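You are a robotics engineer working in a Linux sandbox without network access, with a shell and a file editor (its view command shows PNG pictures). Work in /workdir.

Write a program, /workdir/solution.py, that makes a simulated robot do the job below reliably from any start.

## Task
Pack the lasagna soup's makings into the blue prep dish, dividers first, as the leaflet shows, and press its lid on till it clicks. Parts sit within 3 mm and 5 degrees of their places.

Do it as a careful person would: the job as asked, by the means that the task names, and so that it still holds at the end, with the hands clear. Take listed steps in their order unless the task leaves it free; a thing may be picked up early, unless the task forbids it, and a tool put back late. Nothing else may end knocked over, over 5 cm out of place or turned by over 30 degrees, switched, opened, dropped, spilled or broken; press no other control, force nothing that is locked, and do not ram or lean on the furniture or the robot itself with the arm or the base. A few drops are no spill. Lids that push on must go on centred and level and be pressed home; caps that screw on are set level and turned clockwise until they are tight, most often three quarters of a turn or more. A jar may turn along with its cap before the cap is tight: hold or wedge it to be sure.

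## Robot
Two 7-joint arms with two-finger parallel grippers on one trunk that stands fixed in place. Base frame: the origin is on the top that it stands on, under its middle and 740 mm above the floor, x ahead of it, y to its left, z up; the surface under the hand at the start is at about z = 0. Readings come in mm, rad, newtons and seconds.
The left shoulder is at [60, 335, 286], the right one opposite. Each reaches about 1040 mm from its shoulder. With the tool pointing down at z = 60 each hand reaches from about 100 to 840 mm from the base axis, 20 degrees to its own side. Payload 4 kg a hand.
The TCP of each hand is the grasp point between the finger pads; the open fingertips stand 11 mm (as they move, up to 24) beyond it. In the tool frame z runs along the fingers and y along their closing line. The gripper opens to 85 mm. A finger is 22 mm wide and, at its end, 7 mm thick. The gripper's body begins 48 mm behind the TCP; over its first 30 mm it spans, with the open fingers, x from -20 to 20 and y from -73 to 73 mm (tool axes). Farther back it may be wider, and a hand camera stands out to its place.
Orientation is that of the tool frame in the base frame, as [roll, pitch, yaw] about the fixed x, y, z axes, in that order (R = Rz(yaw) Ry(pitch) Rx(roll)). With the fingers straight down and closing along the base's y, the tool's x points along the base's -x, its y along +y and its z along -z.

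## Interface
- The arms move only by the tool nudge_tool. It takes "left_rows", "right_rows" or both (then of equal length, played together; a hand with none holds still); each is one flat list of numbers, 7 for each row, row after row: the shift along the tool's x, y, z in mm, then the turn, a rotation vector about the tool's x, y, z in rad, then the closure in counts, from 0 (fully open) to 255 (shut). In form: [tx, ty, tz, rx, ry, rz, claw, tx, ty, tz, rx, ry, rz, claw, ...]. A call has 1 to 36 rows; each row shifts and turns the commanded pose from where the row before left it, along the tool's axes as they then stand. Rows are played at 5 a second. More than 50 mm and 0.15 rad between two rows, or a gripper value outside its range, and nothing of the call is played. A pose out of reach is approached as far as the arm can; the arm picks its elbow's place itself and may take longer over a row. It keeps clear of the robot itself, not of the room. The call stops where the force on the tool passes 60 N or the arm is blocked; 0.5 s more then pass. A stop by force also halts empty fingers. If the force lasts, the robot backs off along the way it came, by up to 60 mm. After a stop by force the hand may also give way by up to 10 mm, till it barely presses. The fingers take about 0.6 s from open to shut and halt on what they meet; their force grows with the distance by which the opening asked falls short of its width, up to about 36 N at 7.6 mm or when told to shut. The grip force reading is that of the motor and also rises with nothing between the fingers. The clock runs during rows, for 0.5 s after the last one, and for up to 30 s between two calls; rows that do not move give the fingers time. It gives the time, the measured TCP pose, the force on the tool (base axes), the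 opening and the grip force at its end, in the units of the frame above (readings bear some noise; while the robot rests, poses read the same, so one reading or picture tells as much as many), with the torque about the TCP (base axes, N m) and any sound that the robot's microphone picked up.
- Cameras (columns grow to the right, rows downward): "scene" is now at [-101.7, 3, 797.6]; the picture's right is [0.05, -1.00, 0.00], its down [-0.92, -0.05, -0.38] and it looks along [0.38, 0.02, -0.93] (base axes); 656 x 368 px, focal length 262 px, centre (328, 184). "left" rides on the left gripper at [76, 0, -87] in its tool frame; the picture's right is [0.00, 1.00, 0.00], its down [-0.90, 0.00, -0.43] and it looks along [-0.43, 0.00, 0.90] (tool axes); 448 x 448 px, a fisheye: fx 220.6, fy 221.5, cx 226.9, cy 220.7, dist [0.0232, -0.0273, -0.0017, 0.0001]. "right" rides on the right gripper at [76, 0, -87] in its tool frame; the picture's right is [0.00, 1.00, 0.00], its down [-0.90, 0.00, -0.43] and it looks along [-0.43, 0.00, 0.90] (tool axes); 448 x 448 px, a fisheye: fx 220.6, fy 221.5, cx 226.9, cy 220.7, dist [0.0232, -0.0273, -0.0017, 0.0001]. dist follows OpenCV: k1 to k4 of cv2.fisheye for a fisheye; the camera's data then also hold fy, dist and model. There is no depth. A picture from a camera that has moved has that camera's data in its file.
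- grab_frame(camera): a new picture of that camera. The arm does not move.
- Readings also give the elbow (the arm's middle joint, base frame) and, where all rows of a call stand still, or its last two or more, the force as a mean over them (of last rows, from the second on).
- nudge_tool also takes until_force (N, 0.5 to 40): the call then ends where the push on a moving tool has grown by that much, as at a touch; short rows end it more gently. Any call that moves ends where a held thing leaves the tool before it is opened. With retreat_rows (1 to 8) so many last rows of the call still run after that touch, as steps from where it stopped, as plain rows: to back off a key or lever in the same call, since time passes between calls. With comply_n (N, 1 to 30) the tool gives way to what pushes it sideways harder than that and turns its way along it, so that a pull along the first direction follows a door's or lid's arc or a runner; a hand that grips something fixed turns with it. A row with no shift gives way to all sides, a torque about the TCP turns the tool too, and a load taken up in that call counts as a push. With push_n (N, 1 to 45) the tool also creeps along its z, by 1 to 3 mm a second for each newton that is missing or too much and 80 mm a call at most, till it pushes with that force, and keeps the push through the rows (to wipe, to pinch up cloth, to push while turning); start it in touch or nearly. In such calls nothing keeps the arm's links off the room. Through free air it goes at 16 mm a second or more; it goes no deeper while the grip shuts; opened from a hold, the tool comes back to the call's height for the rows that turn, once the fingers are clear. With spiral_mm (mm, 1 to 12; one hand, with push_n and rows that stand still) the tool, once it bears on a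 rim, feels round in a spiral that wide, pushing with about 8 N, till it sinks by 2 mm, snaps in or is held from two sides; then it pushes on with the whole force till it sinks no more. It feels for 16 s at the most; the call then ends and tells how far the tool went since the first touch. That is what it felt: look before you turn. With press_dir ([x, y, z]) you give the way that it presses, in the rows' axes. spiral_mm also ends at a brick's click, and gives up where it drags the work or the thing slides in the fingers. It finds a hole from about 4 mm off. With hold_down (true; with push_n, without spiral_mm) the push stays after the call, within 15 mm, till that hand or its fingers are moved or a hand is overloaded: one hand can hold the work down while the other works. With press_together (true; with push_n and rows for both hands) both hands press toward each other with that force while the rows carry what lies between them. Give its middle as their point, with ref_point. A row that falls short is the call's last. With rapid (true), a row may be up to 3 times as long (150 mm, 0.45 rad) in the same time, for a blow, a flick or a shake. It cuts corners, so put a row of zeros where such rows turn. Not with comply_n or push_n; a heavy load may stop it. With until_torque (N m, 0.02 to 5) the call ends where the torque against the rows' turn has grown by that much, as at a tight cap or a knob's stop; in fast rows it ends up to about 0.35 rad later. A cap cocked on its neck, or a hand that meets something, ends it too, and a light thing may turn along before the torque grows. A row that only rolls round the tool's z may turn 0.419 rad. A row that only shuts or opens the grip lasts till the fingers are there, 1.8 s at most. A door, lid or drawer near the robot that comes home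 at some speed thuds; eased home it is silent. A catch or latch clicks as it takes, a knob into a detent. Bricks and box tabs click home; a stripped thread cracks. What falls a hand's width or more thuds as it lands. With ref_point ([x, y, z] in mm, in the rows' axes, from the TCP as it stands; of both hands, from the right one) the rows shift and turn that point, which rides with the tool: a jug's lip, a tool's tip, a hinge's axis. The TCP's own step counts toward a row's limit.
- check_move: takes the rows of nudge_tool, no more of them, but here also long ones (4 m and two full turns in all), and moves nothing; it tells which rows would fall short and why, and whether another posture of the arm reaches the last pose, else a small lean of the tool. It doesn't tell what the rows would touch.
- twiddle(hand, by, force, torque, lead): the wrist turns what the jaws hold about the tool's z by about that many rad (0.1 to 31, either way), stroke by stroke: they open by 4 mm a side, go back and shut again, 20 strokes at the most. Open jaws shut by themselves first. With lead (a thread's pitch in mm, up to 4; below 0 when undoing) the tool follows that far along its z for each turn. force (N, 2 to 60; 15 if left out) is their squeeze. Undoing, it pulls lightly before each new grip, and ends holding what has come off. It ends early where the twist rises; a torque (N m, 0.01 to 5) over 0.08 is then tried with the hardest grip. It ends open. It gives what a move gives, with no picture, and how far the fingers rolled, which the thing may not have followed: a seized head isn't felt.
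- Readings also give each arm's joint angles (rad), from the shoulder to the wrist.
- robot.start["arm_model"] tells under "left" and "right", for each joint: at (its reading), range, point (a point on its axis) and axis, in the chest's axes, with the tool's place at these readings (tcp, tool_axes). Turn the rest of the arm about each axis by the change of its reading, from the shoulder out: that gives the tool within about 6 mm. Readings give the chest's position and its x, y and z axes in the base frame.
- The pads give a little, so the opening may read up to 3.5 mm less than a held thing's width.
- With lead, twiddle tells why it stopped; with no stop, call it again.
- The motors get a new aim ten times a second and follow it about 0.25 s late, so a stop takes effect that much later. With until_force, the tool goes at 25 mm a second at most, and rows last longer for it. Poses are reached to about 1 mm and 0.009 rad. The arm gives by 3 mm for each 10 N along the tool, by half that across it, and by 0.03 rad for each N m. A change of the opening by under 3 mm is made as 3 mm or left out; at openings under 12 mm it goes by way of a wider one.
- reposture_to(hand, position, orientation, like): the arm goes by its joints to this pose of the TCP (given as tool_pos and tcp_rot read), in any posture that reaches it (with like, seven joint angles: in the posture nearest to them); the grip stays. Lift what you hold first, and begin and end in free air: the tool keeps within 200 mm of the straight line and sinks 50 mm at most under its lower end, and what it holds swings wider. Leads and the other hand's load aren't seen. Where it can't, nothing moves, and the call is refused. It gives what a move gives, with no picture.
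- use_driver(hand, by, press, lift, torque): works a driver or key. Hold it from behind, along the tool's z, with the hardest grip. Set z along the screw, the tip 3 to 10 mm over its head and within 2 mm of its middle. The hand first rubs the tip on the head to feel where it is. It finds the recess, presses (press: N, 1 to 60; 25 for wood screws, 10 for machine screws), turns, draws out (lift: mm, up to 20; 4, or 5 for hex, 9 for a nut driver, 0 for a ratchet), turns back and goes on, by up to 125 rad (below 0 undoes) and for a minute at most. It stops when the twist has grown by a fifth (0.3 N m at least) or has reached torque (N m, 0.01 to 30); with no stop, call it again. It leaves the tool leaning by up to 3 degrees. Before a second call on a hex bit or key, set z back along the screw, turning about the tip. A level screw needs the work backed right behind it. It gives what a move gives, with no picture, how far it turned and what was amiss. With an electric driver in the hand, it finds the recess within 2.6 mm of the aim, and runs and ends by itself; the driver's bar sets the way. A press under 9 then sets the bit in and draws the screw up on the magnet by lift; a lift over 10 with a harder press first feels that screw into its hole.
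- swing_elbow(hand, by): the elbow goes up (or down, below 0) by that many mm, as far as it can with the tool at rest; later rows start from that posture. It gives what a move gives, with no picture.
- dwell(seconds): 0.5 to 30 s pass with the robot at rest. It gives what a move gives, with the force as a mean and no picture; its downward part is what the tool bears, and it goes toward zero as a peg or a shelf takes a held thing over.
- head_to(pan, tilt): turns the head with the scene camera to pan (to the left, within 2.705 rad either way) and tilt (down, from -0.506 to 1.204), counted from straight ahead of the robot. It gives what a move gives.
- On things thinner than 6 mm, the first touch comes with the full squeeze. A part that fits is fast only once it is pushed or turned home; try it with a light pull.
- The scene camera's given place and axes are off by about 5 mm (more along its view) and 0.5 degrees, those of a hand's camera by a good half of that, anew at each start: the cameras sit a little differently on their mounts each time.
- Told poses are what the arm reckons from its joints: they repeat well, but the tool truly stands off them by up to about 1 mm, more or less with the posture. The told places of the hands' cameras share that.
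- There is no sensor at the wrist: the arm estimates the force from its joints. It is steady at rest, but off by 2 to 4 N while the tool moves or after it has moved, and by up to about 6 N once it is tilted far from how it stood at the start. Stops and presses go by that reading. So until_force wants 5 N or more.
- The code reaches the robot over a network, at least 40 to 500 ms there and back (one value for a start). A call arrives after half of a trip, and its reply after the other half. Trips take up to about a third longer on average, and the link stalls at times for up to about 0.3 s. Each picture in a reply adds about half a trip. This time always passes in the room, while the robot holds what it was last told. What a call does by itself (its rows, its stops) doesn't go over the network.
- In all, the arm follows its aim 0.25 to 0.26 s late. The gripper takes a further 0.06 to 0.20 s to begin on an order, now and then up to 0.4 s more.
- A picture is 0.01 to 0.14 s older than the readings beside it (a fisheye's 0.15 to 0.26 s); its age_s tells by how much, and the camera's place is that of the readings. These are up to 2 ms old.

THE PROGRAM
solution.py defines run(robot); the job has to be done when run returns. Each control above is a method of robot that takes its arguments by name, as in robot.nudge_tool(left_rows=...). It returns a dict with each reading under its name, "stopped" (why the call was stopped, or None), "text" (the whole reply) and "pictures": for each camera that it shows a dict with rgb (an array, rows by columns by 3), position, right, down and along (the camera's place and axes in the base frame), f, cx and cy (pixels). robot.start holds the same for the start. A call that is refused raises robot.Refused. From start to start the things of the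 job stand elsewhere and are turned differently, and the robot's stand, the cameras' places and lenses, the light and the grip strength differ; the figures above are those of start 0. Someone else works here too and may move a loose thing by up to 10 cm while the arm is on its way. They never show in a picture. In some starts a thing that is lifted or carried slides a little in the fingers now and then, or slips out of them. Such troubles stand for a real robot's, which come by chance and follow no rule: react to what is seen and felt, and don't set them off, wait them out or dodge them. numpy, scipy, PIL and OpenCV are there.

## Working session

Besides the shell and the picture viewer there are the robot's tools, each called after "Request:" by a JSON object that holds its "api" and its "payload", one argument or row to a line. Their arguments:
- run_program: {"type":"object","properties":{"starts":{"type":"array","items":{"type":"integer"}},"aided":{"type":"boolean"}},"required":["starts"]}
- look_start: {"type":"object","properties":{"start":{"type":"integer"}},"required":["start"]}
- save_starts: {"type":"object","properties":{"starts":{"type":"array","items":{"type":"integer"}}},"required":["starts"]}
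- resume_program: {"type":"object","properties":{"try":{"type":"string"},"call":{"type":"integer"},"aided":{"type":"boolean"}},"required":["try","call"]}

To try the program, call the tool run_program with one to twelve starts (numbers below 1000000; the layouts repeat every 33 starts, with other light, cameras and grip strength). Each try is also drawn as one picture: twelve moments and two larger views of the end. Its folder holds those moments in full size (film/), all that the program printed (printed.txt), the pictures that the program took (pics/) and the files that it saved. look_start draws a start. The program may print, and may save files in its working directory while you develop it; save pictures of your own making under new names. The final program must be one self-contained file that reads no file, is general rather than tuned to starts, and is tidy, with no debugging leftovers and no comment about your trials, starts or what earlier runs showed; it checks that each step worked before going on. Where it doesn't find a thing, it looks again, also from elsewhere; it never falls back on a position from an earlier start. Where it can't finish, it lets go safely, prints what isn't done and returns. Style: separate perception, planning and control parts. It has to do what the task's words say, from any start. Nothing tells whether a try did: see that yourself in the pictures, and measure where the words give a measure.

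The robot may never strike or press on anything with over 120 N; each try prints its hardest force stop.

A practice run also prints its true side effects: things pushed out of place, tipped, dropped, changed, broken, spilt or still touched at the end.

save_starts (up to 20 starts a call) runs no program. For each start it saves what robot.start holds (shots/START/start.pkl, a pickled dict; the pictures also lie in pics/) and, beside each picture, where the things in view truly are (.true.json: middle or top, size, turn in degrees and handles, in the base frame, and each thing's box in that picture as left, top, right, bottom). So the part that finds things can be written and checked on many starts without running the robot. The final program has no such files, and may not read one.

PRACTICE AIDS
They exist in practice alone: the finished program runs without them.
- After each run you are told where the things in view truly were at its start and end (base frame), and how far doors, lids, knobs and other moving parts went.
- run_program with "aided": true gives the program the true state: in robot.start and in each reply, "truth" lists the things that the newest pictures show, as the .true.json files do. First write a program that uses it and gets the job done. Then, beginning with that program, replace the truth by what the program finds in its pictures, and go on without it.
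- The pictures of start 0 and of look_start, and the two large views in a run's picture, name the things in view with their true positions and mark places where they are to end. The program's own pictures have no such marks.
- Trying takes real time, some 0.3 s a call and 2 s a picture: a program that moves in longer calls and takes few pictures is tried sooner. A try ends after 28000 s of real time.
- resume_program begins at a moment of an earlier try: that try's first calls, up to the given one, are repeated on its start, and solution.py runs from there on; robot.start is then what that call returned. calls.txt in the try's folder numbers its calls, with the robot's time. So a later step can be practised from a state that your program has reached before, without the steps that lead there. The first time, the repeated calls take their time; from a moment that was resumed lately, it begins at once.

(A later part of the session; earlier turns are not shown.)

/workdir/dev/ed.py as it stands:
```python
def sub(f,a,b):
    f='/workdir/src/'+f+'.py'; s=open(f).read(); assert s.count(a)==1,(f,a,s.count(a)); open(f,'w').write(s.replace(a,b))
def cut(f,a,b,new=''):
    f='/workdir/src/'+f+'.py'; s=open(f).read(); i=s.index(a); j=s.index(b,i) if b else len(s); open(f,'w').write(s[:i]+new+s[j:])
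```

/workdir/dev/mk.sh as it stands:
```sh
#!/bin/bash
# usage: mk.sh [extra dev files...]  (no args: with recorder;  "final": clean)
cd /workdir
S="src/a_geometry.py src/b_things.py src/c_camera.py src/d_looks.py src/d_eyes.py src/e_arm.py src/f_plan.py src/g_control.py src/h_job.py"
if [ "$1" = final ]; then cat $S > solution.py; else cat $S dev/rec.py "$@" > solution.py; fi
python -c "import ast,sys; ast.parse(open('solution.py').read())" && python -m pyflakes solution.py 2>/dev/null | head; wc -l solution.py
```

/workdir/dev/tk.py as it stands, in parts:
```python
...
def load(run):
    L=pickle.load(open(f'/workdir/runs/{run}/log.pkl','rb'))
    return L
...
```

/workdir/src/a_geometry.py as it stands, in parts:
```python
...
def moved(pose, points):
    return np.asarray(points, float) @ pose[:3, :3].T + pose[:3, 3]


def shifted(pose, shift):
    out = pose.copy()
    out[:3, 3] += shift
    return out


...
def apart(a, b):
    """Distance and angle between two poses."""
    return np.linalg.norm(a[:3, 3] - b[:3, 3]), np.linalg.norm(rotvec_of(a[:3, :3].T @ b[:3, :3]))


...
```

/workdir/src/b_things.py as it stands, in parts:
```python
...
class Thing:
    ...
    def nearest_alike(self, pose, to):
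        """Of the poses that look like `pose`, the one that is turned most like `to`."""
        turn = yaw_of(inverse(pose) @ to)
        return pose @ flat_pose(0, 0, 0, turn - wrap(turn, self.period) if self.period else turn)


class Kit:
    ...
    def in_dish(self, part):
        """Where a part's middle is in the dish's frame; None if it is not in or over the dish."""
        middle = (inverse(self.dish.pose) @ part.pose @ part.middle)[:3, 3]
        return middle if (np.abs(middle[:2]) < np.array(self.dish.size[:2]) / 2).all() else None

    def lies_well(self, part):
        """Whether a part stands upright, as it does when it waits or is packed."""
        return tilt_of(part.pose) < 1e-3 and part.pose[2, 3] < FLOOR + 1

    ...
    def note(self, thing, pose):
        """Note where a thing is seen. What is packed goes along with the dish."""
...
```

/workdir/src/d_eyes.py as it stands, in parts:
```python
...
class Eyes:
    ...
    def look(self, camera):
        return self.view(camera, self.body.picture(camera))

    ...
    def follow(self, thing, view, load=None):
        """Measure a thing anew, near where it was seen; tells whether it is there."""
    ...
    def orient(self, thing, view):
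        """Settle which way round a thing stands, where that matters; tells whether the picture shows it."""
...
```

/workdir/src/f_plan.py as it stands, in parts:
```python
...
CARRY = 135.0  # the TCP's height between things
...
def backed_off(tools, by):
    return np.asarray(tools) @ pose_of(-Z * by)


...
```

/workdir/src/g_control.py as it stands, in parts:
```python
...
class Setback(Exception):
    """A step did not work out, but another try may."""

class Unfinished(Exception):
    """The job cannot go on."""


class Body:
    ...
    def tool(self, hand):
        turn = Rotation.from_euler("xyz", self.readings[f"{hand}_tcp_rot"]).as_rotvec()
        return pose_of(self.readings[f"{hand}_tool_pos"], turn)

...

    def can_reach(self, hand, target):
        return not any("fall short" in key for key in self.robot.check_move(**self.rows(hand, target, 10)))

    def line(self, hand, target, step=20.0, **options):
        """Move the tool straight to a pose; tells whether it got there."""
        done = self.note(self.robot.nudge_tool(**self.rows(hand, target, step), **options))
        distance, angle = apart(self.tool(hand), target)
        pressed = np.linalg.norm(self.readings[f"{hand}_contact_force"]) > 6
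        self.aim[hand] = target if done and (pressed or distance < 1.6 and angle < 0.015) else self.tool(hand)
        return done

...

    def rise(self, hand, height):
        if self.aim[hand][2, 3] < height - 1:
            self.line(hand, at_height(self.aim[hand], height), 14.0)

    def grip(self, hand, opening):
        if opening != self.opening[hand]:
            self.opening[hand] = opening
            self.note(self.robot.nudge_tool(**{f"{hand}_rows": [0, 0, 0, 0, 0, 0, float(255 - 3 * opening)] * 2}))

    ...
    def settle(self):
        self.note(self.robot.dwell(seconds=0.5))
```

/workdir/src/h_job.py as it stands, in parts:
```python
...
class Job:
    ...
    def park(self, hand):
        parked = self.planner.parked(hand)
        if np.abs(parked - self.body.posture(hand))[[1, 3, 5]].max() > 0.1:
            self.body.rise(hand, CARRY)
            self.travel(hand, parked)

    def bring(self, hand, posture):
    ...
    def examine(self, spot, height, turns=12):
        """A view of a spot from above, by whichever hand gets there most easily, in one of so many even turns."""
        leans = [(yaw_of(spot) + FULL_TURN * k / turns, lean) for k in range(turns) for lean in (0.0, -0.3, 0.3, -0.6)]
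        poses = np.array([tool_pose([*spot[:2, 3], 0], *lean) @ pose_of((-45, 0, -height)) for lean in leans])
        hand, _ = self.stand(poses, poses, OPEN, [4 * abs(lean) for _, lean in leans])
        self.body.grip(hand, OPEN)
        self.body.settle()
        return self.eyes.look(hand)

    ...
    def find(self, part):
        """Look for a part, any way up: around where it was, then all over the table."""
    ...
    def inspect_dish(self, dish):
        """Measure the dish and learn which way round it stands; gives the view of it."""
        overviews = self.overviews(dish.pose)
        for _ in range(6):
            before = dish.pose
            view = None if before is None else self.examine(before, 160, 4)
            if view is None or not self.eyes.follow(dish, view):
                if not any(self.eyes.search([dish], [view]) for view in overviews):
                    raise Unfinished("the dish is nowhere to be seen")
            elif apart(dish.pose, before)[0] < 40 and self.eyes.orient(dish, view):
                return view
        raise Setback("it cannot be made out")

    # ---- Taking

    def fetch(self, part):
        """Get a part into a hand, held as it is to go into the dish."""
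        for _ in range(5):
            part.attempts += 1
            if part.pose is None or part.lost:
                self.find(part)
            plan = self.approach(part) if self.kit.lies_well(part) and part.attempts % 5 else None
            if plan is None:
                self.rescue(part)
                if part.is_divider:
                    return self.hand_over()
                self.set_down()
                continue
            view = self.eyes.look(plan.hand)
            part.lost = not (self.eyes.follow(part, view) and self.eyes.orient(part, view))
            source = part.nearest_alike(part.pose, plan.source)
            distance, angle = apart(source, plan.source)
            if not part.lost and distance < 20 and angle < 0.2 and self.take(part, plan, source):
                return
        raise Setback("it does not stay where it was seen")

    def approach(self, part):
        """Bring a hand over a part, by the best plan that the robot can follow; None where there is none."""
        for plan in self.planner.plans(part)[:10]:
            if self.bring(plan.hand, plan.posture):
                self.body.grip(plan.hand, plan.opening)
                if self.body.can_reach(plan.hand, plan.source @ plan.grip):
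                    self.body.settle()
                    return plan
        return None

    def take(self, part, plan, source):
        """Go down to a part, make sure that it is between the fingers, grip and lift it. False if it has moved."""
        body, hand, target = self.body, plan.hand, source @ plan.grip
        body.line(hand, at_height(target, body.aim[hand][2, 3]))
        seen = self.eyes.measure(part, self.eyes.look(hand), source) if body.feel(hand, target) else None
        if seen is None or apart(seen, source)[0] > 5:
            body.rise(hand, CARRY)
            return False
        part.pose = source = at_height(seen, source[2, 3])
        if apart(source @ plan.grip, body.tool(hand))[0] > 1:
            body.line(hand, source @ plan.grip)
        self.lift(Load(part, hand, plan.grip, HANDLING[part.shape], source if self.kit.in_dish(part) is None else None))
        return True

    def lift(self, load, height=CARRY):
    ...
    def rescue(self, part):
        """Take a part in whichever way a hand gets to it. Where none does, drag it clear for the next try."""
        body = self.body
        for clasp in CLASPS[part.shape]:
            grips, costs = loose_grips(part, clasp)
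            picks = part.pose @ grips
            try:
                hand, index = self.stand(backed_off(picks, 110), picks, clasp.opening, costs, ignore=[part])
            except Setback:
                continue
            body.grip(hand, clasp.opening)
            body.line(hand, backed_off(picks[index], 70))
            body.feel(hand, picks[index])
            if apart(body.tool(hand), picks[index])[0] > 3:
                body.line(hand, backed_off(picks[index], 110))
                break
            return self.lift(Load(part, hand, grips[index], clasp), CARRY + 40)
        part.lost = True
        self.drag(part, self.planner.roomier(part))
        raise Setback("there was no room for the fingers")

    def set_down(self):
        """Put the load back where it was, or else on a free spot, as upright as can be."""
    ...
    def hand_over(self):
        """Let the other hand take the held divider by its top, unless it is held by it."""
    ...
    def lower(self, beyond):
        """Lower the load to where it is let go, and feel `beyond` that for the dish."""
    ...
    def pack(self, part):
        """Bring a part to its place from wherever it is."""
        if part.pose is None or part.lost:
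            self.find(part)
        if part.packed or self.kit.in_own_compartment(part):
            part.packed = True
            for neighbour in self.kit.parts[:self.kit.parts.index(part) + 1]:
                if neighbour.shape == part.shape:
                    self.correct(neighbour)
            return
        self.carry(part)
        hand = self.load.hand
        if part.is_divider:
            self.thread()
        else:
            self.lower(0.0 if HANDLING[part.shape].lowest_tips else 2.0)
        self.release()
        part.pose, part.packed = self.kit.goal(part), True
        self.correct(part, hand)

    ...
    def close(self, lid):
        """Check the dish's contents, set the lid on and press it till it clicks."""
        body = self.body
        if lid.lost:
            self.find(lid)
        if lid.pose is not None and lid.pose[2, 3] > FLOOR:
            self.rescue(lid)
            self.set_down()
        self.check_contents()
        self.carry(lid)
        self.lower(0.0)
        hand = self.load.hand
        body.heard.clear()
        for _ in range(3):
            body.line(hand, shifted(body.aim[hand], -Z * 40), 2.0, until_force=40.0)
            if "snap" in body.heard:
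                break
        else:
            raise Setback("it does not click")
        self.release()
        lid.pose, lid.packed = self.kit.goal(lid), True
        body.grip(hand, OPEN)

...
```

```bash
cd /workdir; python - <<'E'
import sys; sys.path.insert(0,'dev')
from ed import *
sub('g_control','''    def rise(self, hand, height):''','''    def press(self, hand, force):
        """Bear straight down with a force for a while, then ease off."""
        down = (self.aim[hand][:3, :3].T @ -Z).tolist()
        for push, count in ((force, 12), (2.0, 5)):
            self.note(self.robot.nudge_tool(**self.still(hand, count), push_n=push, press_dir=down))
        self.aim[hand] = self.tool(hand)

    def rise(self, hand, height):''')
sub('g_control','''nudge_tool(**{f"{hand}_rows": [0, 0, 0, 0, 0, 0, float(255 - 3 * opening)] * 2}))''','''nudge_tool(**self.still(hand, 2)))''')
sub('g_control','''    def can_reach(self''','''    def still(self, hand, count):
        return {f"{hand}_rows": [0, 0, 0, 0, 0, 0, float(255 - 3 * self.opening[hand])] * count}

    def can_reach(self''')
sub('h_job','''        self.lower(0.0)
        hand = self.load.hand
        body.heard.clear()
        for _ in range(3):
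            body.line(hand, shifted(body.aim[hand], -Z * 40), 2.0, until_force=40.0)
            if''','''        hand = self.load.hand
        body.heard.clear()
        self.lower(0.0)
        for force in (40.0, 45.0):
            body.press(hand, force)
            if''')
sub('h_job','''            body.grip(hand, clasp.opening)
            body.line(hand, backed_off(picks[index], 70))
''','''            body.grip(hand, clasp.opening)
            if self.kit.lies_well(part):
                picks = self.confirm(part, hand, part.pose) @ grips
            body.line(hand, backed_off(picks[index], 70))
''')
sub('h_job','''        for _ in range(5):
            part.attempts += 1
            if part.pose is None or part.lost:
                self.find(part)
            plan = self.approach(part) if self.kit.lies_well(part) and part.attempts % 5 else None
            if plan is None:
                self.rescue(part)
                if part.is_divider:
                    return self.hand_over()
                self.set_down()
                continue
            view = self.eyes.look(plan.hand)
            part.lost = not (self.eyes.follow(part, view) and self.eyes.orient(part, view))
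            source = part.nearest_alike(part.pose, plan.source)
            distance, angle = apart(source, plan.source)
            if not part.lost and distance < 20 and angle < 0.2 and self.take(part, plan, source):
                return
        raise Setback("it does not stay where it was seen")
''','''        for _ in range(6):
            part.attempts += 1
            if part.pose is None or part.lost:
                self.find(part)
            with suppress(Moved):
                plan = self.approach(part) if self.kit.lies_well(part) and part.attempts % 5 else None
                if plan:
                    return self.take(part, plan, self.confirm(part, plan.hand, plan.source))
                self.rescue(part)
                if part.is_divider:
                    return self.hand_over()
                self.set_down()
        raise Setback("it does not stay where it was seen")

    def confirm(self, part, hand, expected):
        """The pose of a part that lies well, as the hand over it sees it; it has to be about the expected one."""
        self.body.settle()
        view = self.eyes.look(hand)
        part.lost = not (self.eyes.follow(part, view) and self.eyes.orient(part, view))
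        pose = part.nearest_alike(part.pose, expected)
        distance, angle = apart(pose, expected)
        if part.lost or distance > 20 or angle > 0.2:
            raise Moved("it is not where it was seen")
        return pose
''')
sub('h_job','''                    self.body.settle()
                    return plan''','''                    return plan''')
sub('h_job','''grip and lift it. False if it has moved."""''','''grip and lift it."""''')
sub('h_job','''            body.rise(hand, CARRY)
            return False
        part.pose = source''','''            body.rise(hand, CARRY)
            raise Moved("it is not between the fingers")
        part.pose = source''')
sub('h_job','''source if self.kit.in_dish(part) is None else None))
        return True
''','''source if self.kit.in_dish(part) is None else None))
''')
sub('g_control','''class Unfinished(''','''class Moved(Setback):
    """A thing is not where it was seen."""


class Unfinished(''')
E
dev/mk.sh; cat src/c_camera.py
```

```text
2185 solution.py

# ======================================================================================================
# Perception: pictures and their tints
# ======================================================================================================

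FISHEYE_FIELD = 1.02  # how far from the axis a fisheye's picture is usable
TABLE = np.array([[-120.0, -680.0], [860.0, 680.0]])  # the part of the top on which things are looked for


def ramp(value, zero, one):
    return np.clip((value - zero) / (one - zero), 0, 1)


def sample(image, uv, outside=None):
    """An image's values at pixel places, of any shape."""
    flat = uv.reshape(-1, 2).astype(np.float32)
    rows = np.pad(flat, ((0, -len(flat) % 512 + 512), (0, 0))).reshape(-1, 512, 2)
    border = cv2.BORDER_REPLICATE if outside is None else cv2.BORDER_CONSTANT
    out = cv2.remap(image, rows, None, cv2.INTER_LINEAR, borderMode=border, borderValue=outside or 0)
    return out.reshape(-1, *image.shape[2:])[:len(flat)].reshape(uv.shape[:-1] + image.shape[2:])


def redness(rgb):
    return np.log((rgb[..., 0] + 6) / (rgb[..., 1] + 6))


def yellowness(rgb):
    return np.log((rgb[..., 1] + 6) / (rgb[..., 2] + 6))


def brightness(rgb):
    return np.log(rgb.mean(-1) + 6)


class View:
    """A picture with its camera's pose (x right, y down). Colours are scaled so that the table's grey is 128."""

    def __init__(self, picture, pose=None, robot_parts=(), tool=None):
        self.rgb = np.asarray(picture["rgb"], np.float32)
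        self.focal = np.array([picture["f"], picture.get("fy", picture["f"])], float)
        self.centre = np.array([picture["cx"], picture["cy"]], float)
        self.bend = np.array([*picture["dist"][::-1], 1.0]) if picture.get("model") == "fisheye" else None
        axes = np.column_stack([picture[key] for key in ("right", "down", "along")])
        self.pose = pose_of(picture["position"], rotvec_of(axes)) if pose is None else pose
        self.tool, self.tints = tool, {}

        height, width = self.rgb.shape[:2]
        self.coarse = np.dstack(np.meshgrid(np.arange(1.0, width, 3), np.arange(1.0, height, 3)))
        rays = self.rays(self.coarse)
        self.ground = self.eye + rays * self.eye[2] / np.maximum(-rays[..., 2:], 0.05)
        usable = ~self.covered(robot_parts, 1.0)
        if self.bend is not None:
            usable &= np.linalg.norm((self.coarse - self.centre) / self.focal, axis=-1) < FISHEYE_FIELD
        usable[[0, -1]] = usable[:, [0, -1]] = False
        self.usable = usable
        self.rgb *= 128 / self.grey()

    @property
    def eye(self):
        return self.pose[:3, 3]

    def project(self, points, pose=None):
        local = moved(inverse(self.pose if pose is None else pose), points)
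        if self.bend is None:
            return self.centre + self.focal * local[..., :2] / np.maximum(local[..., 2:], 1.0)
        off = np.maximum(np.hypot(local[..., :1], local[..., 1:2]), 1e-9)
        angle = np.minimum(np.arctan2(off, local[..., 2:]), 1.5)
        return self.centre + self.focal * local[..., :2] * (angle * np.polyval(self.bend, angle ** 2) / off)

    def rays(self, uv):
        flat = (uv - self.centre) / self.focal
        depth = np.ones_like(flat[..., :1])
        if self.bend is not None:
            bent = angle = np.clip(np.linalg.norm(flat, axis=-1, keepdims=True), 1e-9, 1.3)
            for _ in range(4):
                angle = bent / np.polyval(self.bend, angle ** 2)
            depth = bent / np.tan(angle)
        return unit(np.concatenate([flat, depth], -1)) @ self.pose[:3, :3].T

    def covered(self, bodies, margin):
        """On the coarse grid of pixels, where any of the bodies is in front of the table."""
        out = np.zeros(self.ground.shape[:2], bool)
        for body in bodies:
            out |= body.hides(self.eye, self.ground, margin)
        return out

    def grey(self):
        """The table's colour: the commonest of the dull ones."""
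        on_table = ((self.ground[..., :2] > TABLE[0]) & (self.ground[..., :2] < TABLE[1])).all(-1)
        colours = sample(cv2.blur(self.rgb, (3, 3)), self.coarse[self.usable & (on_table | (on_table.mean() < 0.1))])
        tone, middle = np.column_stack([redness(colours), yellowness(colours)]), np.zeros(2)
        for radius in (0.35, 0.2, 0.1, 0.06):
            distance = np.linalg.norm(tone - middle, axis=1)
            dull = distance <= max(radius, np.percentile(distance, 10))
            middle = np.median(tone[dull], 0)
        return np.maximum(np.median(colours[dull], 0), 10)

    def sees(self, points, blockers=(), margin=1.5):
        """Which of the points lie in the picture with neither the robot nor a blocker in front of them."""
        seen = sample(self.usable.astype(np.float32), (self.project(points) - 1) / 3, 0.0) > 0.9
        for body in blockers:
            seen[seen] = ~body.hides(self.eye, points[seen], margin)
        return seen

    def pixels(self, length):
        """About how many pixels a length on the table takes, as an odd number."""
        return int(length * self.focal[0] / (1.1 * max(self.eye[2] - 30, 60))) // 2 * 2 + 1

    def tint(self, name):
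        """For each pixel, from 0 to 1, how much it looks like the named stuff."""
        if name not in self.tints:
            self.tints[name] = TINTS[name](self).astype(np.float32)
        return self.tints[name]

    @cached_property
    def tone(self):
        """Hue (degrees), saturation, and brightness against the table."""
        smooth = cv2.GaussianBlur(self.rgb, (0, 0), 0.6)
        red, yellow = redness(smooth), yellowness(smooth)
        return np.degrees(np.arctan2(yellow, red)), np.hypot(red, yellow), brightness(smooth) - np.log(134)

    def morphed(self, image, operation, size):
        return cv2.morphologyEx(image, operation, np.ones((max(self.pixels(size), 3),) * 2, np.uint8))

    def coloured(self, hue, width, dull, vivid):
        return ramp(np.abs(wrap(self.tone[0] - hue, 360)), 1.6 * width, width) * ramp(self.tone[1], dull, vivid)

    def pale(self, size, faint, clear):
        """Colourless patches, narrower than `size`, that are lighter than what lies around them."""
        light = np.log(cv2.GaussianBlur(self.rgb, (0, 0), 0.6).min(-1) + 6)
        return ramp(self.morphed(light, cv2.MORPH_TOPHAT, size), faint, clear) * ramp(self.tone[1], 0.4, 0.25) * ramp(self.tone[2], -0.7, -0.3)


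TINTS = {
    "blue": lambda view: view.coloured(-133, 25, 0.08, 0.22),
    "orange": lambda view: view.coloured(48, 14, 0.45, 0.65),
    "stripe": lambda view: np.maximum(view.tint("orange"), view.coloured(46, 16, 0.2, 0.35) * ramp(
        view.morphed(redness(cv2.blur(view.rgb, (3, 3))), cv2.MORPH_TOPHAT, 16), 0.04, 0.12)),
    "wood": lambda view: view.coloured(52, 18, 0.15, 0.28),
    "brown": lambda view: view.morphed(view.coloured(38, 20, 0.15, 0.35) * ramp(view.tone[2], 0.15, -0.1), cv2.MORPH_CLOSE, 8),
    "yellow": lambda view: view.coloured(72, 10, 0.25, 0.45),
    "red": lambda view: view.coloured(2, 16, 0.3, 0.55),
    "straw": lambda view: view.coloured(84, 22, 0.06, 0.16),
    "green": lambda view: view.coloured(133, 22, 0.1, 0.3),
    "ice": lambda view: view.coloured(-155, 35, 0.03, 0.08) * ramp(view.tone[1], 0.35, 0.22) * ramp(view.tone[2], -0.5, -0.1),
    "line": lambda view: view.pale(16, 0.03, 0.18),
    "white": lambda view: view.pale(90, 0.08, 0.25) * ramp(view.tone[2], -0.05, 0.15),
    "pale straw": lambda view: np.maximum(view.tint("white"), view.tint("straw")),
    "paper": lambda view: ramp(view.tone[1], 0.16, 0.08) * ramp(view.tone[2], -0.15, 0.2),
    "print": lambda view: ramp(view.morphed(view.tone[2], cv2.MORPH_BLACKHAT, 150), 0.15, 0.45)}

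# ======================================================================================================
# Perception: matching patterns of tints
# ======================================================================================================

UNSEEN = 0.3  # what a probe reads where the picture tells nothing


def reading(view, tint, blur, hidden):
    """A tint, smoothed over `blur` mm, and neutral where the robot or a hidden patch is."""
    image, side = view.tint(tint), view.pixels(blur)
    if tint == "line":
        image = cv2.dilate(image, np.ones((side, side), np.uint8))
    shown = cv2.resize((view.usable & ~hidden).astype(np.float32), None, fx=3, fy=3)
    shown = cv2.copyMakeBorder(shown, 0, 3, 0, 3, cv2.BORDER_CONSTANT)[:image.shape[0], :image.shape[1]]
    return UNSEEN + (cv2.blur(image, (side, side)) - UNSEEN) * shown


def scan(views, pattern, turns, area, step, hidden, count=4):
    """Slide a pattern, as (tint, points, weight) groups, over an area of the table in each of the turns (poses).

    `hidden` masks a part of each view. Gives the best few (score, pose) that lie apart from each other.
    """
    pad = int(max(np.linalg.norm(points, axis=1).max() for _, points, _ in pattern) / step) + 2
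    xs, ys = (np.arange(low - pad * step, high + pad * step, step) for low, high in area.T)
    plane = np.dstack(np.meshgrid(xs, ys, 0.0, indexing="ij"))
    rows, columns = len(xs) - 2 * pad, len(ys) - 2 * pad
    images = cache(lambda tint: [reading(view, tint, step, mask) for view, mask in zip(views, hidden)])
    places = cache(lambda z: [view.project(plane + Z * z).astype(np.float32) for view in views])
    layer = cache(lambda tint, z: np.mean([sample(image, uv, UNSEEN) for image, uv in zip(images(tint), places(z))], 0))

    best, which = np.full((rows, columns), -9, np.float32), np.zeros((rows, columns), int)
    for k, turn in enumerate(turns):
        score = np.zeros((rows, columns), np.float32)
        for tint, points, weight in pattern:
            total = np.zeros((rows, columns), np.float32)
            for x, y, z in np.rint(moved(turn, points) / step).astype(int):
                total += layer(tint, z * step)[pad + x:pad + x + rows, pad + y:pad + y + columns]
            score += total * (weight / len(points))
        which[score > best] = k
        best = np.maximum(best, score)
    peaks = np.argwhere(best == ndimage.maximum_filter(best, int(24 / step) | 1))
    peaks = peaks[np.argsort(-best[tuple(peaks.T)])[:count]]
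    return [(float(best[i, k]), shifted(turns[which[i, k]], plane[pad + i, pad + k])) for i, k in peaks]


# ======================================================================================================
# Perception: fitting outlines to edges
# ======================================================================================================


def resample(line, spacing, closed=True):
    """Evenly spaced points along a polyline, and its direction at each."""
    nodes = np.vstack([line, line[:1]]) if closed else np.asarray(line, float)
    steps = np.diff(nodes, axis=0)
    ends = np.concatenate([[0], np.cumsum(np.linalg.norm(steps, axis=1))])
    count = max(int(ends[-1] / spacing), 1)
    s = (np.arange(count) + 0.5) * ends[-1] / count
    k = np.clip(np.searchsorted(ends, s) - 1, 0, len(steps) - 1)
    return nodes[k] + unit(steps[k]) * (s - ends[k])[:, None], unit(steps[k])


def silhouette(points, eye):
    """The outline of a convex body, counter-clockwise as the eye sees it."""
    rays = unit(points - eye)
    back = -unit(rays.mean(0))
    right = unit(np.cross(np.eye(3)[np.abs(back).argmin()], back))
    flat = rays @ np.column_stack([right, np.cross(back, right)]) / np.maximum(-rays @ back, 0.05)[:, None]
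    return points[ConvexHull(flat).vertices]


@dataclass
class Stroke:
    """Points of a model's outline with its direction. Crossing it from left to right, the cue falls by `least` or more."""
    points: np.ndarray
    directions: np.ndarray
    cue: callable
    least: float
    weight: float = 1.0
    slack: float = 0.5  # how far, in mm, the real edge may stray from it


def find_edges(view, pose, stroke, reach):
    """Search across a stroke, by `reach` pixels. Gives the pixels found, the normals there, and how sure each is."""
    uv = view.project(moved(pose, stroke.points))
    along = unit(view.project(moved(pose, stroke.points + 0.5 * stroke.directions)) - uv)
    normals = np.column_stack([-along[:, 1], along[:, 0]])
    step = 0.5
    offsets = np.arange(-reach - 4, reach + 4.01, step)
    grid = uv[:, None, None] + offsets[:, None, None] * normals[:, None, None] \
        + np.array([-1.0, 0.0, 1.0])[:, None] * along[:, None, None]
    profile = stroke.cue(sample(view.rgb, grid).mean(2))
    fall, slope = (-ndimage.gaussian_filter1d(profile, blur / step, axis=1, order=1) * 2.5 / step for blur in (1.0, 0.7))
    merit = np.minimum(fall, 3 * stroke.least + 0.3 * fall) * (np.abs(offsets) <= reach) * (1 - 0.35 * (offsets / (reach + 1)) ** 2)
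    rows, k = np.arange(len(uv)), np.clip(merit.argmax(1), 8, len(offsets) - 9)
    strength = fall[rows, k] / stroke.least
    window = k[:, None] + np.arange(-3, 4)
    k = window[rows, slope[rows[:, None], window].argmax(1)]
    before, peak, after = slope[rows, k - 1], slope[rows, k], slope[rows, k + 1]
    fine = np.clip(0.5 * (before - after) / np.minimum(before - 2 * peak + after, -1e-6), -1, 1)
    return uv + (offsets[k] + fine * step)[:, None] * normals, normals, np.clip(strength - 0.5, 0, 1) * (strength > 1)


@dataclass
class Fit:
    pose: np.ndarray
    support: float  # the share of the outline in sight that lies on edges
    seen: float  # the share of the outline that is in sight
    spread: np.ndarray  # how uncertain the shifts and turns are


def fit_outline(views, outline, start, spread, reaches, blockers=(), pivot=np.zeros(3)):
    """Shift and turn a model, in its own axes and by about `spread`, till its outline lies on the pictures' edges.

    outline(eye) gives the model's strokes for an eye in the model's frame; the model turns about its point `pivot`.
    """
    spread, params = np.array(spread, float) + 1e-6, np.zeros(6)

    def place(p):
        return start @ pose_of(pivot + p[:3], p[3:]) @ pose_of(-pivot)

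    def misses(p):
        return np.concatenate([((view.project(moved(place(p), points)) - found) * normals).sum(1)
                               for view, points, found, normals, *_ in edges])

    for reach in reaches:
        edges, whole = [], 0.0
        for view in views:
            for stroke in outline(moved(inverse(place(params)), view.eye)):
                seen = view.sees(moved(place(params), stroke.points), blockers)
                whole += stroke.weight * len(seen)
                if seen.any():
                    part = replace(stroke, points=stroke.points[seen], directions=stroke.directions[seen])
                    slack = stroke.slack * view.focal[0] / np.linalg.norm(moved(place(params), part.points) - view.eye, axis=1)
                    edges.append((view, part.points, *find_edges(view, place(params), part, reach),
                                  np.full(seen.sum(), stroke.weight), np.maximum(slack, 1.2)))
        if not edges:
            return Fit(start, 0.0, 0.0, spread)
        sure, weights, slack = (np.concatenate([edge[k] for edge in edges]) for k in (4, 5, 6))
        for scale in (reach, reach / 2, reach / 3, reach / 3):
            miss = misses(params)
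            jac = np.column_stack([(misses(params + d) - miss) / d.sum() if size > 1e-5 else 0 * miss
                                   for d, size in zip(np.diag(spread * 1e-3), spread)])
            w = sure * weights / (1 + (miss / scale) ** 2) ** 2
            normal = jac.T @ (w[:, None] * jac) + np.diag(spread ** -2.0)
            params -= np.linalg.solve(normal, jac.T @ (w * miss) + params / spread ** 2)
    support = np.average((np.abs(misses(params)) < slack) & (sure > 0), weights=weights)
    return Fit(place(params), float(support), weights.sum() / whole, np.sqrt(np.diag(np.linalg.inv(normal))))
```

```bash
cd /workdir; cat src/d_looks.py src/e_arm.py
```

```text
# ======================================================================================================
# Perception: what the things look like
# ======================================================================================================


def spread_along(half_x, half_y, radius, z, spacing):
    return resample(ring_points(half_x, half_y, radius, z), spacing)[0]


def circle(radius, z, count):
    angles = np.arange(count) * 2 * np.pi / count
    return np.column_stack([radius * np.cos(angles), radius * np.sin(angles), np.full(count, float(z))])


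def on_sheet(across, up):
    """Points on the leaflet's page: `across` in mm from its middle, `up` from 0 at its foot to 1."""
    return np.array([SHEET_FOOT + s * (SHEET_TOP - SHEET_FOOT) + X * u for u in across for s in up])


def divider_pattern(tint, half):
    along = np.linspace(4 - half, half - 4, 14)
    return [(tint, box_points(along, [0], (46, 34)), 0.8),
            (tint, box_points(along, (-7, 7), [48]), -0.3),
            (tint, box_points((-half - 12, -half - 6, half + 6, half + 12), [0], [46]), -0.2),
            ("wood", box_points((-36, -12, 12, 36), (14, 26, 38), [14]), 0.2)]


def tub_pattern(tint, rim):
    return [(tint, np.vstack([circle(8, 36, 5), circle(18, 38, 10)]), 0.75), (rim, circle(26, 42, 16), 0.25),
            (tint, circle(36, 42, 12), -0.6), ("wood", circle(12, 38, 6), -0.3)]


PATTERNS = {
    "leaflet": [("print", on_sheet((-165, -135, -65, -35, 35, 65, 135, 165), (0.44, 0.72)), 0.35),
                ("print", on_sheet((-115, -85, 75, 105, 135), (0.12, 0.2)), 0.35),
                ("paper", on_sheet((-190, -170, -25, 20, 185), (0.05, 0.14, 0.23)), 0.2),
                ("paper", on_sheet((130, 160, 190), [0.95]), 0.1),
                ("print", on_sheet((-190, -170, -25, 20, 185), (0.05, 0.14, 0.23)), -0.3),
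                ("paper", np.vstack([on_sheet((-225, 225), (0.05, 0.15, 0.25)), on_sheet((-180, -90, 0, 90, 180), [-0.05])]), -0.2)],
    "dish": [("blue", spread_along(106, 76, 5, RIM - 2, 18), 0.8), ("blue", spread_along(104, 74, 5, 10, 35), 0.2),
             ("blue", spread_along(117, 87, 10, RIM, 18), -0.8)],
    "holder": [("stripe", box_points(np.linspace(-70, 70, 12), [-SLOT], (52, 40)), 0.5),
               ("wood", box_points((-43, -22, 0, 22, 43), (-36, -10, 0, 10, 36), [20]), 0.4),
               ("white", box_points(np.linspace(-100, 100, 14), [SLOT], [52]), 0.2),
               ("wood", spread_along(88, 55, 9, 20, 20), -0.4), ("wood", box_points((-70, -60, 60, 70), (0, SLOT), [30]), -0.2)],
    "long": divider_pattern("line", 104.5),
    "short": divider_pattern("stripe", 74.5),
    "sausage": [("brown", box_points(np.linspace(-46, 46, 9), (-7, 0, 7), [16]), 1.0),
                ("brown", spread_along(61, 19, 19, 14, 12), -0.7), ("orange", box_points((-40, 0, 40), [0], [20]), -0.1)],
    "noodles": [("yellow", box_points((-50, -37, -24, 24, 37, 50), (-18, 0, 18), [26]), 0.7),
                ("red", box_points((-7, 7), (-18, 0, 18), [26]), 0.3), ("yellow", spread_along(66, 34, 9, 26, 15), -0.5)],
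    "onion": tub_pattern("straw", "line"),
    "spinach": tub_pattern("green", "green"),
    "lid": [("line", spread_along(113, 83, 3, 8, 14), 0.7), ("ice", np.vstack([circle(4, 33, 3), circle(11, 32, 6)]), 0.3),
            ("line", spread_along(98, 68, 3, 8, 25), -0.25), ("line", spread_along(128, 98, 9, 8, 30), -0.25),
            ("ice", circle(32, 33, 8), -0.15)]}


def blueness(rgb):
    return rgb @ np.float32([-1, 0, 1])


def warmth(rgb):
    return rgb @ np.float32([1, 0, -1])


def greenness(rgb):
    return rgb @ np.float32([-0.5, 1, -0.5])


def ruddiness(rgb):
    return -greenness(rgb)


def whiteness(rgb):
    return rgb.min(-1)


def iciness(rgb):
    return rgb.mean(-1) + 2 * np.minimum(blueness(rgb), 20)


def darkness(rgb):
    return -brightness(rgb)


def ball_points(centre, radius):
    return np.vstack([circle(radius * np.cos(a), radius * np.sin(a), 24) for a in np.linspace(-1.5, 1.5, 13)]) + centre


DISH_HULL = np.vstack([ring_points(109, 79, 6, 0)] + [ring_points(109.7 - d, 79.7 - d, 6 - d, RIM - 2.5 + 2.5 * np.sin(a))
                                                      for a in np.linspace(0, np.pi / 2, 5) for d in [2.5 - 2.5 * np.cos(a)]])
SAUSAGE_HULL = np.vstack([ball_points((x, 0, 14), 13.5) for x in (-40.7, 40.7)])
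NOODLE_HULL = box_points((-56.5, 56.5), (-24.6, 24.6), (1.5, 24.1))
TUB_HULL = np.vstack([circle(23, 0, 48), circle(27.5, 42, 48)])
LID_HULL = np.vstack([ring_points(114.5, 84.5, 1, z) for z in (0, SKIRT)])


def contour(hull, eye, spacing, cue, least, weight=1.0):
    return Stroke(*resample(silhouette(hull, eye), spacing), cue, least, weight)


def rim(points, eye, spacing, cue, least, weight=1.0):
    """A stroke along a level, counter-clockwise loop."""
    return Stroke(*resample(points if eye[2] > points[0, 2] else points[::-1], spacing), cue, least, weight)


def kept(stroke, which):
    return replace(stroke, points=stroke.points[which], directions=stroke.directions[which])


def dish_outline(eye):
    """The rim's outer edge against the table, and its inner edge on the sides whose outer wall is in sight."""
    outer = contour(DISH_HULL, eye, 3, blueness, 6)
    inner = rim(ring_points(105.2, 75.2, 2, RIM - 1.5)[::-1], eye, 3, brightness, 0.08, 0.5)
    facing = (np.cross(Z, inner.directions) * (eye - inner.points)).sum(1) > 8
    return [kept(outer, outer.points[:, 2] > RIM - 4), kept(inner, facing)]


def divider_outline(half, cue, least, notched):
    def across(x, z, way):
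        return Stroke(box_points([x], (-0.5, 0, 0.5), [z]), np.tile(way * Y, (3, 1)), cue, least, 3.0)

    def outline(eye):
        if abs(eye[1]) > 0.3 * (eye[2] - 48):
            return [contour(box_points((-half, half), (-2, 2), (0, 48)), eye, 2.5, cue, least)]
        sides = [Stroke(*resample(np.array([(-half, -2, 48), (half, -2, 48)]) * [way, way, 1], 2.0, False), cue, least)
                 for way in (-1, 1)]
        ends = [across(way * half, 4 if way * eye[0] > half and abs(eye[1]) < 4 else 48, way) for way in (-1, 1)]
        way = np.sign(CROSSING - eye[0])
        return sides + ends + [across(CROSSING - way * 4.5, 48, way)] * notched
    return outline


def noodle_outline(eye):
    band = [np.array([(way * 13.8, -way * 20, 25), (way * 13.8, way * 20, 25)]) for way in (-1, 1)]
    return [replace(contour(NOODLE_HULL, eye, 2, warmth, 10), slack=1.0)] + [Stroke(*resample(line, 2, False), ruddiness, 8) for line in band]


def onion_outline(eye):
    return [rim(circle(27.5, 42, 48), eye, 2, whiteness, 8), rim(circle(25.5, 42, 48)[::-1], eye, 2, whiteness, 8)]


def lid_outline(eye):
    return [contour(LID_HULL, eye, 3, iciness, 8), rim(circle(16.5, 32, 40), eye, 2, iciness, 8, 0.6)]


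OUTLINES = {
    "dish": dish_outline,
    "long": divider_outline(103.9, whiteness, 8, True),
    "short": divider_outline(73.9, warmth, 7, False),
    "sausage": lambda eye: [contour(SAUSAGE_HULL, eye, 1.5, warmth, 7)],
    "noodles": noodle_outline,
    "onion": onion_outline,
    "spinach": lambda eye: [contour(TUB_HULL, eye, 2, greenness, 5)],
    "lid": lid_outline}

IN_DISH_OUTLINES = {**OUTLINES, "spinach": lambda eye: onion_outline(eye)[:1]}


def attitudes(rolls, pitches):
    return [pose_of(rotvec=Y * pitch) @ pose_of(rotvec=X * roll) for roll in rolls for pitch in pitches]


def tub_bulk(tint):
    return [(tint, np.vstack([circle(14, z, 6) for z in (8, 21, 34)]), 1.0)]


def divider_bulk(tint, half):
    return [(tint, box_points(np.linspace(5 - half, half - 5, 12), [0], (7, 24, 41)), 1.0)]


def loose_onion_outline(eye):
    return [contour(TUB_HULL, eye, 2, whiteness, 6)] + onion_outline(eye)[1:] * (eye[2] > 90)


QUARTER = np.linspace(0, np.pi / 2, 4)
ATTITUDES = {  # how a thing that has fallen may lie; the first few are the ways on a bare table
    "long": attitudes(QUARTER[[3, 0, 1, 2]], [0]) + attitudes(QUARTER, (-0.2, 0.2)),
    "short": attitudes(QUARTER[[3, 0, 1, 2]], [0]) + attitudes(QUARTER, (-0.3, 0.3)),
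    "sausage": attitudes([0], (0, 0.6, 0.3, 0.9, 1.25)),
    "noodles": attitudes(QUARTER[[0, 3, 1, 2]], [0]) + attitudes(QUARTER, (-0.45, 0.45)),
    "onion": attitudes([0], (0, 1.46, np.pi, 0.5, 1.0, 2.0, 2.6)),
    "spinach": attitudes([0], (0, 1.46, np.pi, 0.5, 1.0, 2.0, 2.6)),
    "lid": attitudes([0], (0, 0.15, 0.3)) + attitudes((0.18, 0.36), (0, -0.18, 0.18))}
BULKS = {  # the tints inside of a thing
    "long": divider_bulk("white", 104),
    "short": divider_bulk("orange", 74),
    "sausage": [("brown", box_points(np.linspace(-46, 46, 9), (-7, 0, 7), [14]), 1.0)],
    "noodles": [("yellow", box_points((-50, -38, -26, 26, 38, 50), (-18, 0, 18), (7, 19)), 0.8),
                ("red", box_points([0], (-18, 0, 18), (7, 19)), 0.2)],
    "onion": tub_bulk("pale straw"),
    "spinach": tub_bulk("green")}
LOOSE_OUTLINES = {**OUTLINES, "onion": loose_onion_outline, "noodles": lambda eye: noodle_outline(eye)[:1]}


def loose_pattern(thing, attitude):
    """A pattern for a thing in some attitude: its tints inside of it, and the main one nowhere in a ring around it."""
    if thing.shape not in BULKS:
        return [(tint, moved(attitude, points), weight) for tint, points, weight in PATTERNS[thing.shape]]
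    ring, directions = resample(silhouette(moved(attitude, thing.corners), 2000 * Z), max(thing.size) / 10)
    return [(tint, moved(attitude, points), weight) for tint, points, weight in BULKS[thing.shape]] \
        + [(BULKS[thing.shape][0][0], ring + 9 * unit(np.cross(directions, Z)), -0.8)]

# ======================================================================================================
# Planning: the arms' kinematics
# ======================================================================================================

HANDS = ("left", "right")
TOOL_DOWN = np.diag([-1.0, 1.0, -1.0, 1.0])
WRIST = 309.5  # from the TCP back to the wrist's middle
OPEN = 85.0
TRUNK = [Rod((0, 0, 0), (5, 0, 130), 52), Rod((-10, 0, 130), (-105, 0, 760), 35), Rod((-115, -40, 805), (-115, 40, 805), 60)]


def other(hand):
    return HANDS[hand == "left"]


def tool_pose(position, yaw=0.0, pitch=0.0, roll=0.0):
    """The tool pointing down and closing across `yaw`, its camera towards -x; it leans to -x by pitch, -y by roll."""
    return pose_of(position, Z * yaw) @ pose_of(rotvec=X * roll) @ pose_of(rotvec=-Y * pitch) @ TOOL_DOWN


def turns(axis, angles):
    """Rotation matrices about one axis, for many angles."""
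    cross = np.cross(np.eye(3), axis)
    return np.eye(3) + np.sin(angles)[:, None, None] * cross + (1 - np.cos(angles))[:, None, None] * (cross @ cross)


class Arm:
    """Forward and inverse kinematics of one arm, for many postures at a time."""

    def __init__(self, model, chest):
        self.at, self.limits = np.array(model["at"]), np.array(model["range"])
        self.points = moved(chest, model["point"])
        self.axes = unit(np.array(model["axis"]) @ chest[:3, :3].T)
        self.tool = chest @ pose_of(model["tcp"], rotvec_of(np.array(model["tool_axes"]).T))
        self.shoulder = self.points[1]
        self.pedestal = Rod(self.points[0] * [1, 1, 0], self.shoulder, 52)

    def forward(self, postures):
        """The tool's poses, and each joint's point and axis."""
        postures = np.atleast_2d(postures)
        turn, shift = np.tile(np.eye(3), (len(postures), 1, 1)), np.zeros((len(postures), 3))
        points, axes = [], []
        for point, axis, angles in zip(self.points, self.axes, (postures - self.at).T):
            points.append(turn @ point + shift)
            axes.append(turn @ axis)
            turn = turn @ turns(axis, angles)
            shift = points[-1] - turn @ point
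        tools = np.tile(np.eye(4), (len(postures), 1, 1))
        tools[:, :3, :3], tools[:, :3, 3] = turn @ self.tool[:3, :3], turn @ self.tool[:3, 3] + shift
        return tools, np.stack(points, 1), np.stack(axes, 1)

    def refine(self, postures, targets, rounds=8):
        """Move the postures to the target poses, leaving the upper arm's twist as it is. Tells which arrived."""
        postures = np.array(postures, float)
        for _ in range(rounds):
            tools, points, axes = self.forward(postures)
            twist = Rotation.from_matrix(targets[:, :3, :3] @ tools[:, :3, :3].transpose(0, 2, 1)).as_rotvec()
            miss = np.hstack([(targets - tools)[:, :3, 3] / 300, twist])
            jac = np.concatenate([np.cross(axes, tools[:, None, :3, 3] - points) / 300, axes], 2)
            jac[:, 2] = 0
            step = (jac @ np.linalg.solve(jac.transpose(0, 2, 1) @ jac + 1e-4 * np.eye(6), miss[..., None]))[..., 0]
            postures += step / np.maximum(np.abs(step).max(1, keepdims=True) / 0.6, 1)
        return postures, np.linalg.norm(miss, axis=1) < 3e-3

    def solve(self, targets, twists):
        """Postures with the elbow up, for target poses and twists of the upper arm. Tells which are usable."""
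        postures = np.tile([0.0, 0.6, 0.0, 1.5, 0.0, 1.04, 0.0], (len(targets), 1))
        postures[:, 2] = twists
        _, points, _ = self.forward(postures)
        have, want = points[:, 5] - self.shoulder, targets[:, :3, 3] - WRIST * targets[:, :3, 2] - self.shoulder
        postures[:, 0] = wrap(np.arctan2(want[:, 1], want[:, 0]) - np.arctan2(have[:, 1], have[:, 0])) * self.axes[0, 2]
        tools, _, axes = self.forward(postures)
        now, then = tools[:, :3, 1], targets[:, :3, 1]
        postures[:, 6] = np.arctan2((np.cross(now, then) * axes[:, 6]).sum(1), (now * then).sum(1))
        postures, arrived = self.refine(postures, targets, 12)
        postures = wrap(postures)
        return postures, arrived & (self.play(postures) > 0)

    def play(self, postures):
        """How far the postures stay from the nearest end of a joint."""
        return np.minimum(postures - self.limits[:, 0], self.limits[:, 1] - postures).min(-1)


def fingertip(gap):
    """How far the fingertips stand beyond the TCP at an opening."""
    return np.sqrt(57.5 ** 2 - (gap / 2 - 5.5) ** 2) - 33


def hand_balls(gap):
    """Balls (x, y, z, radius) in the tool frame that cover the gripper and its camera."""
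    side, tip = gap / 2, fingertip(gap)
    half = [(x, side + 4.5, tip - 5, 6) for x in (-5, 5)] \
        + [(x, side + 6.5, tip - back, 7.5) for x in (-4, 4) for back in (16, 29)] \
        + [(0, side + 12, tip - 56, 20), (0, 50, -62, 24), (55, 26, -152, 27)]
    middle = [(0, 0, -72, 38), (0, 0, -115, 46), (80, 0, -100, 26), (52, 0, -120, 22), (-38, 0, -100, 24)]
    return np.vstack([half, np.array(half) * [1, -1, 1, 1], middle])


def links(joints):
    """The upper arm, the forearm and the wrist as (from, to, radius), given the joints' points."""
    return [(joints[..., a, :], joints[..., b, :], radius) for a, b, radius in ((1, 3, 58), (3, 5, 52), (5, 6, 48))]


def gripper_solids(gap):
    """The parts of the gripper that its own camera sees, in the tool frame."""
    side, tip = gap / 2, fingertip(gap)
    pad = np.vstack([box_points((-11, 11), (side, side + 7), (tip - 38, tip)), box_points((-9, 9), [side + 13], (tip - 38, tip - 9))])
    inner = np.vstack([box_points((-18, 18), (side + 3, side + 16), [tip - 40]), box_points((-19, 19), (5, 20), [-85])])
    outer = np.vstack([box_points((-14, 14), (side + 8, side + 33), [tip - 43]), box_points((-19, 19), (20, 72), [-85])])
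    return [Solid(points * [1, way, 1]) for points in (pad, inner, outer) for way in (1, -1)] \
        + [Solid(box_points((-30, 30), (-40, 40), (-130, -59.5)))]
```

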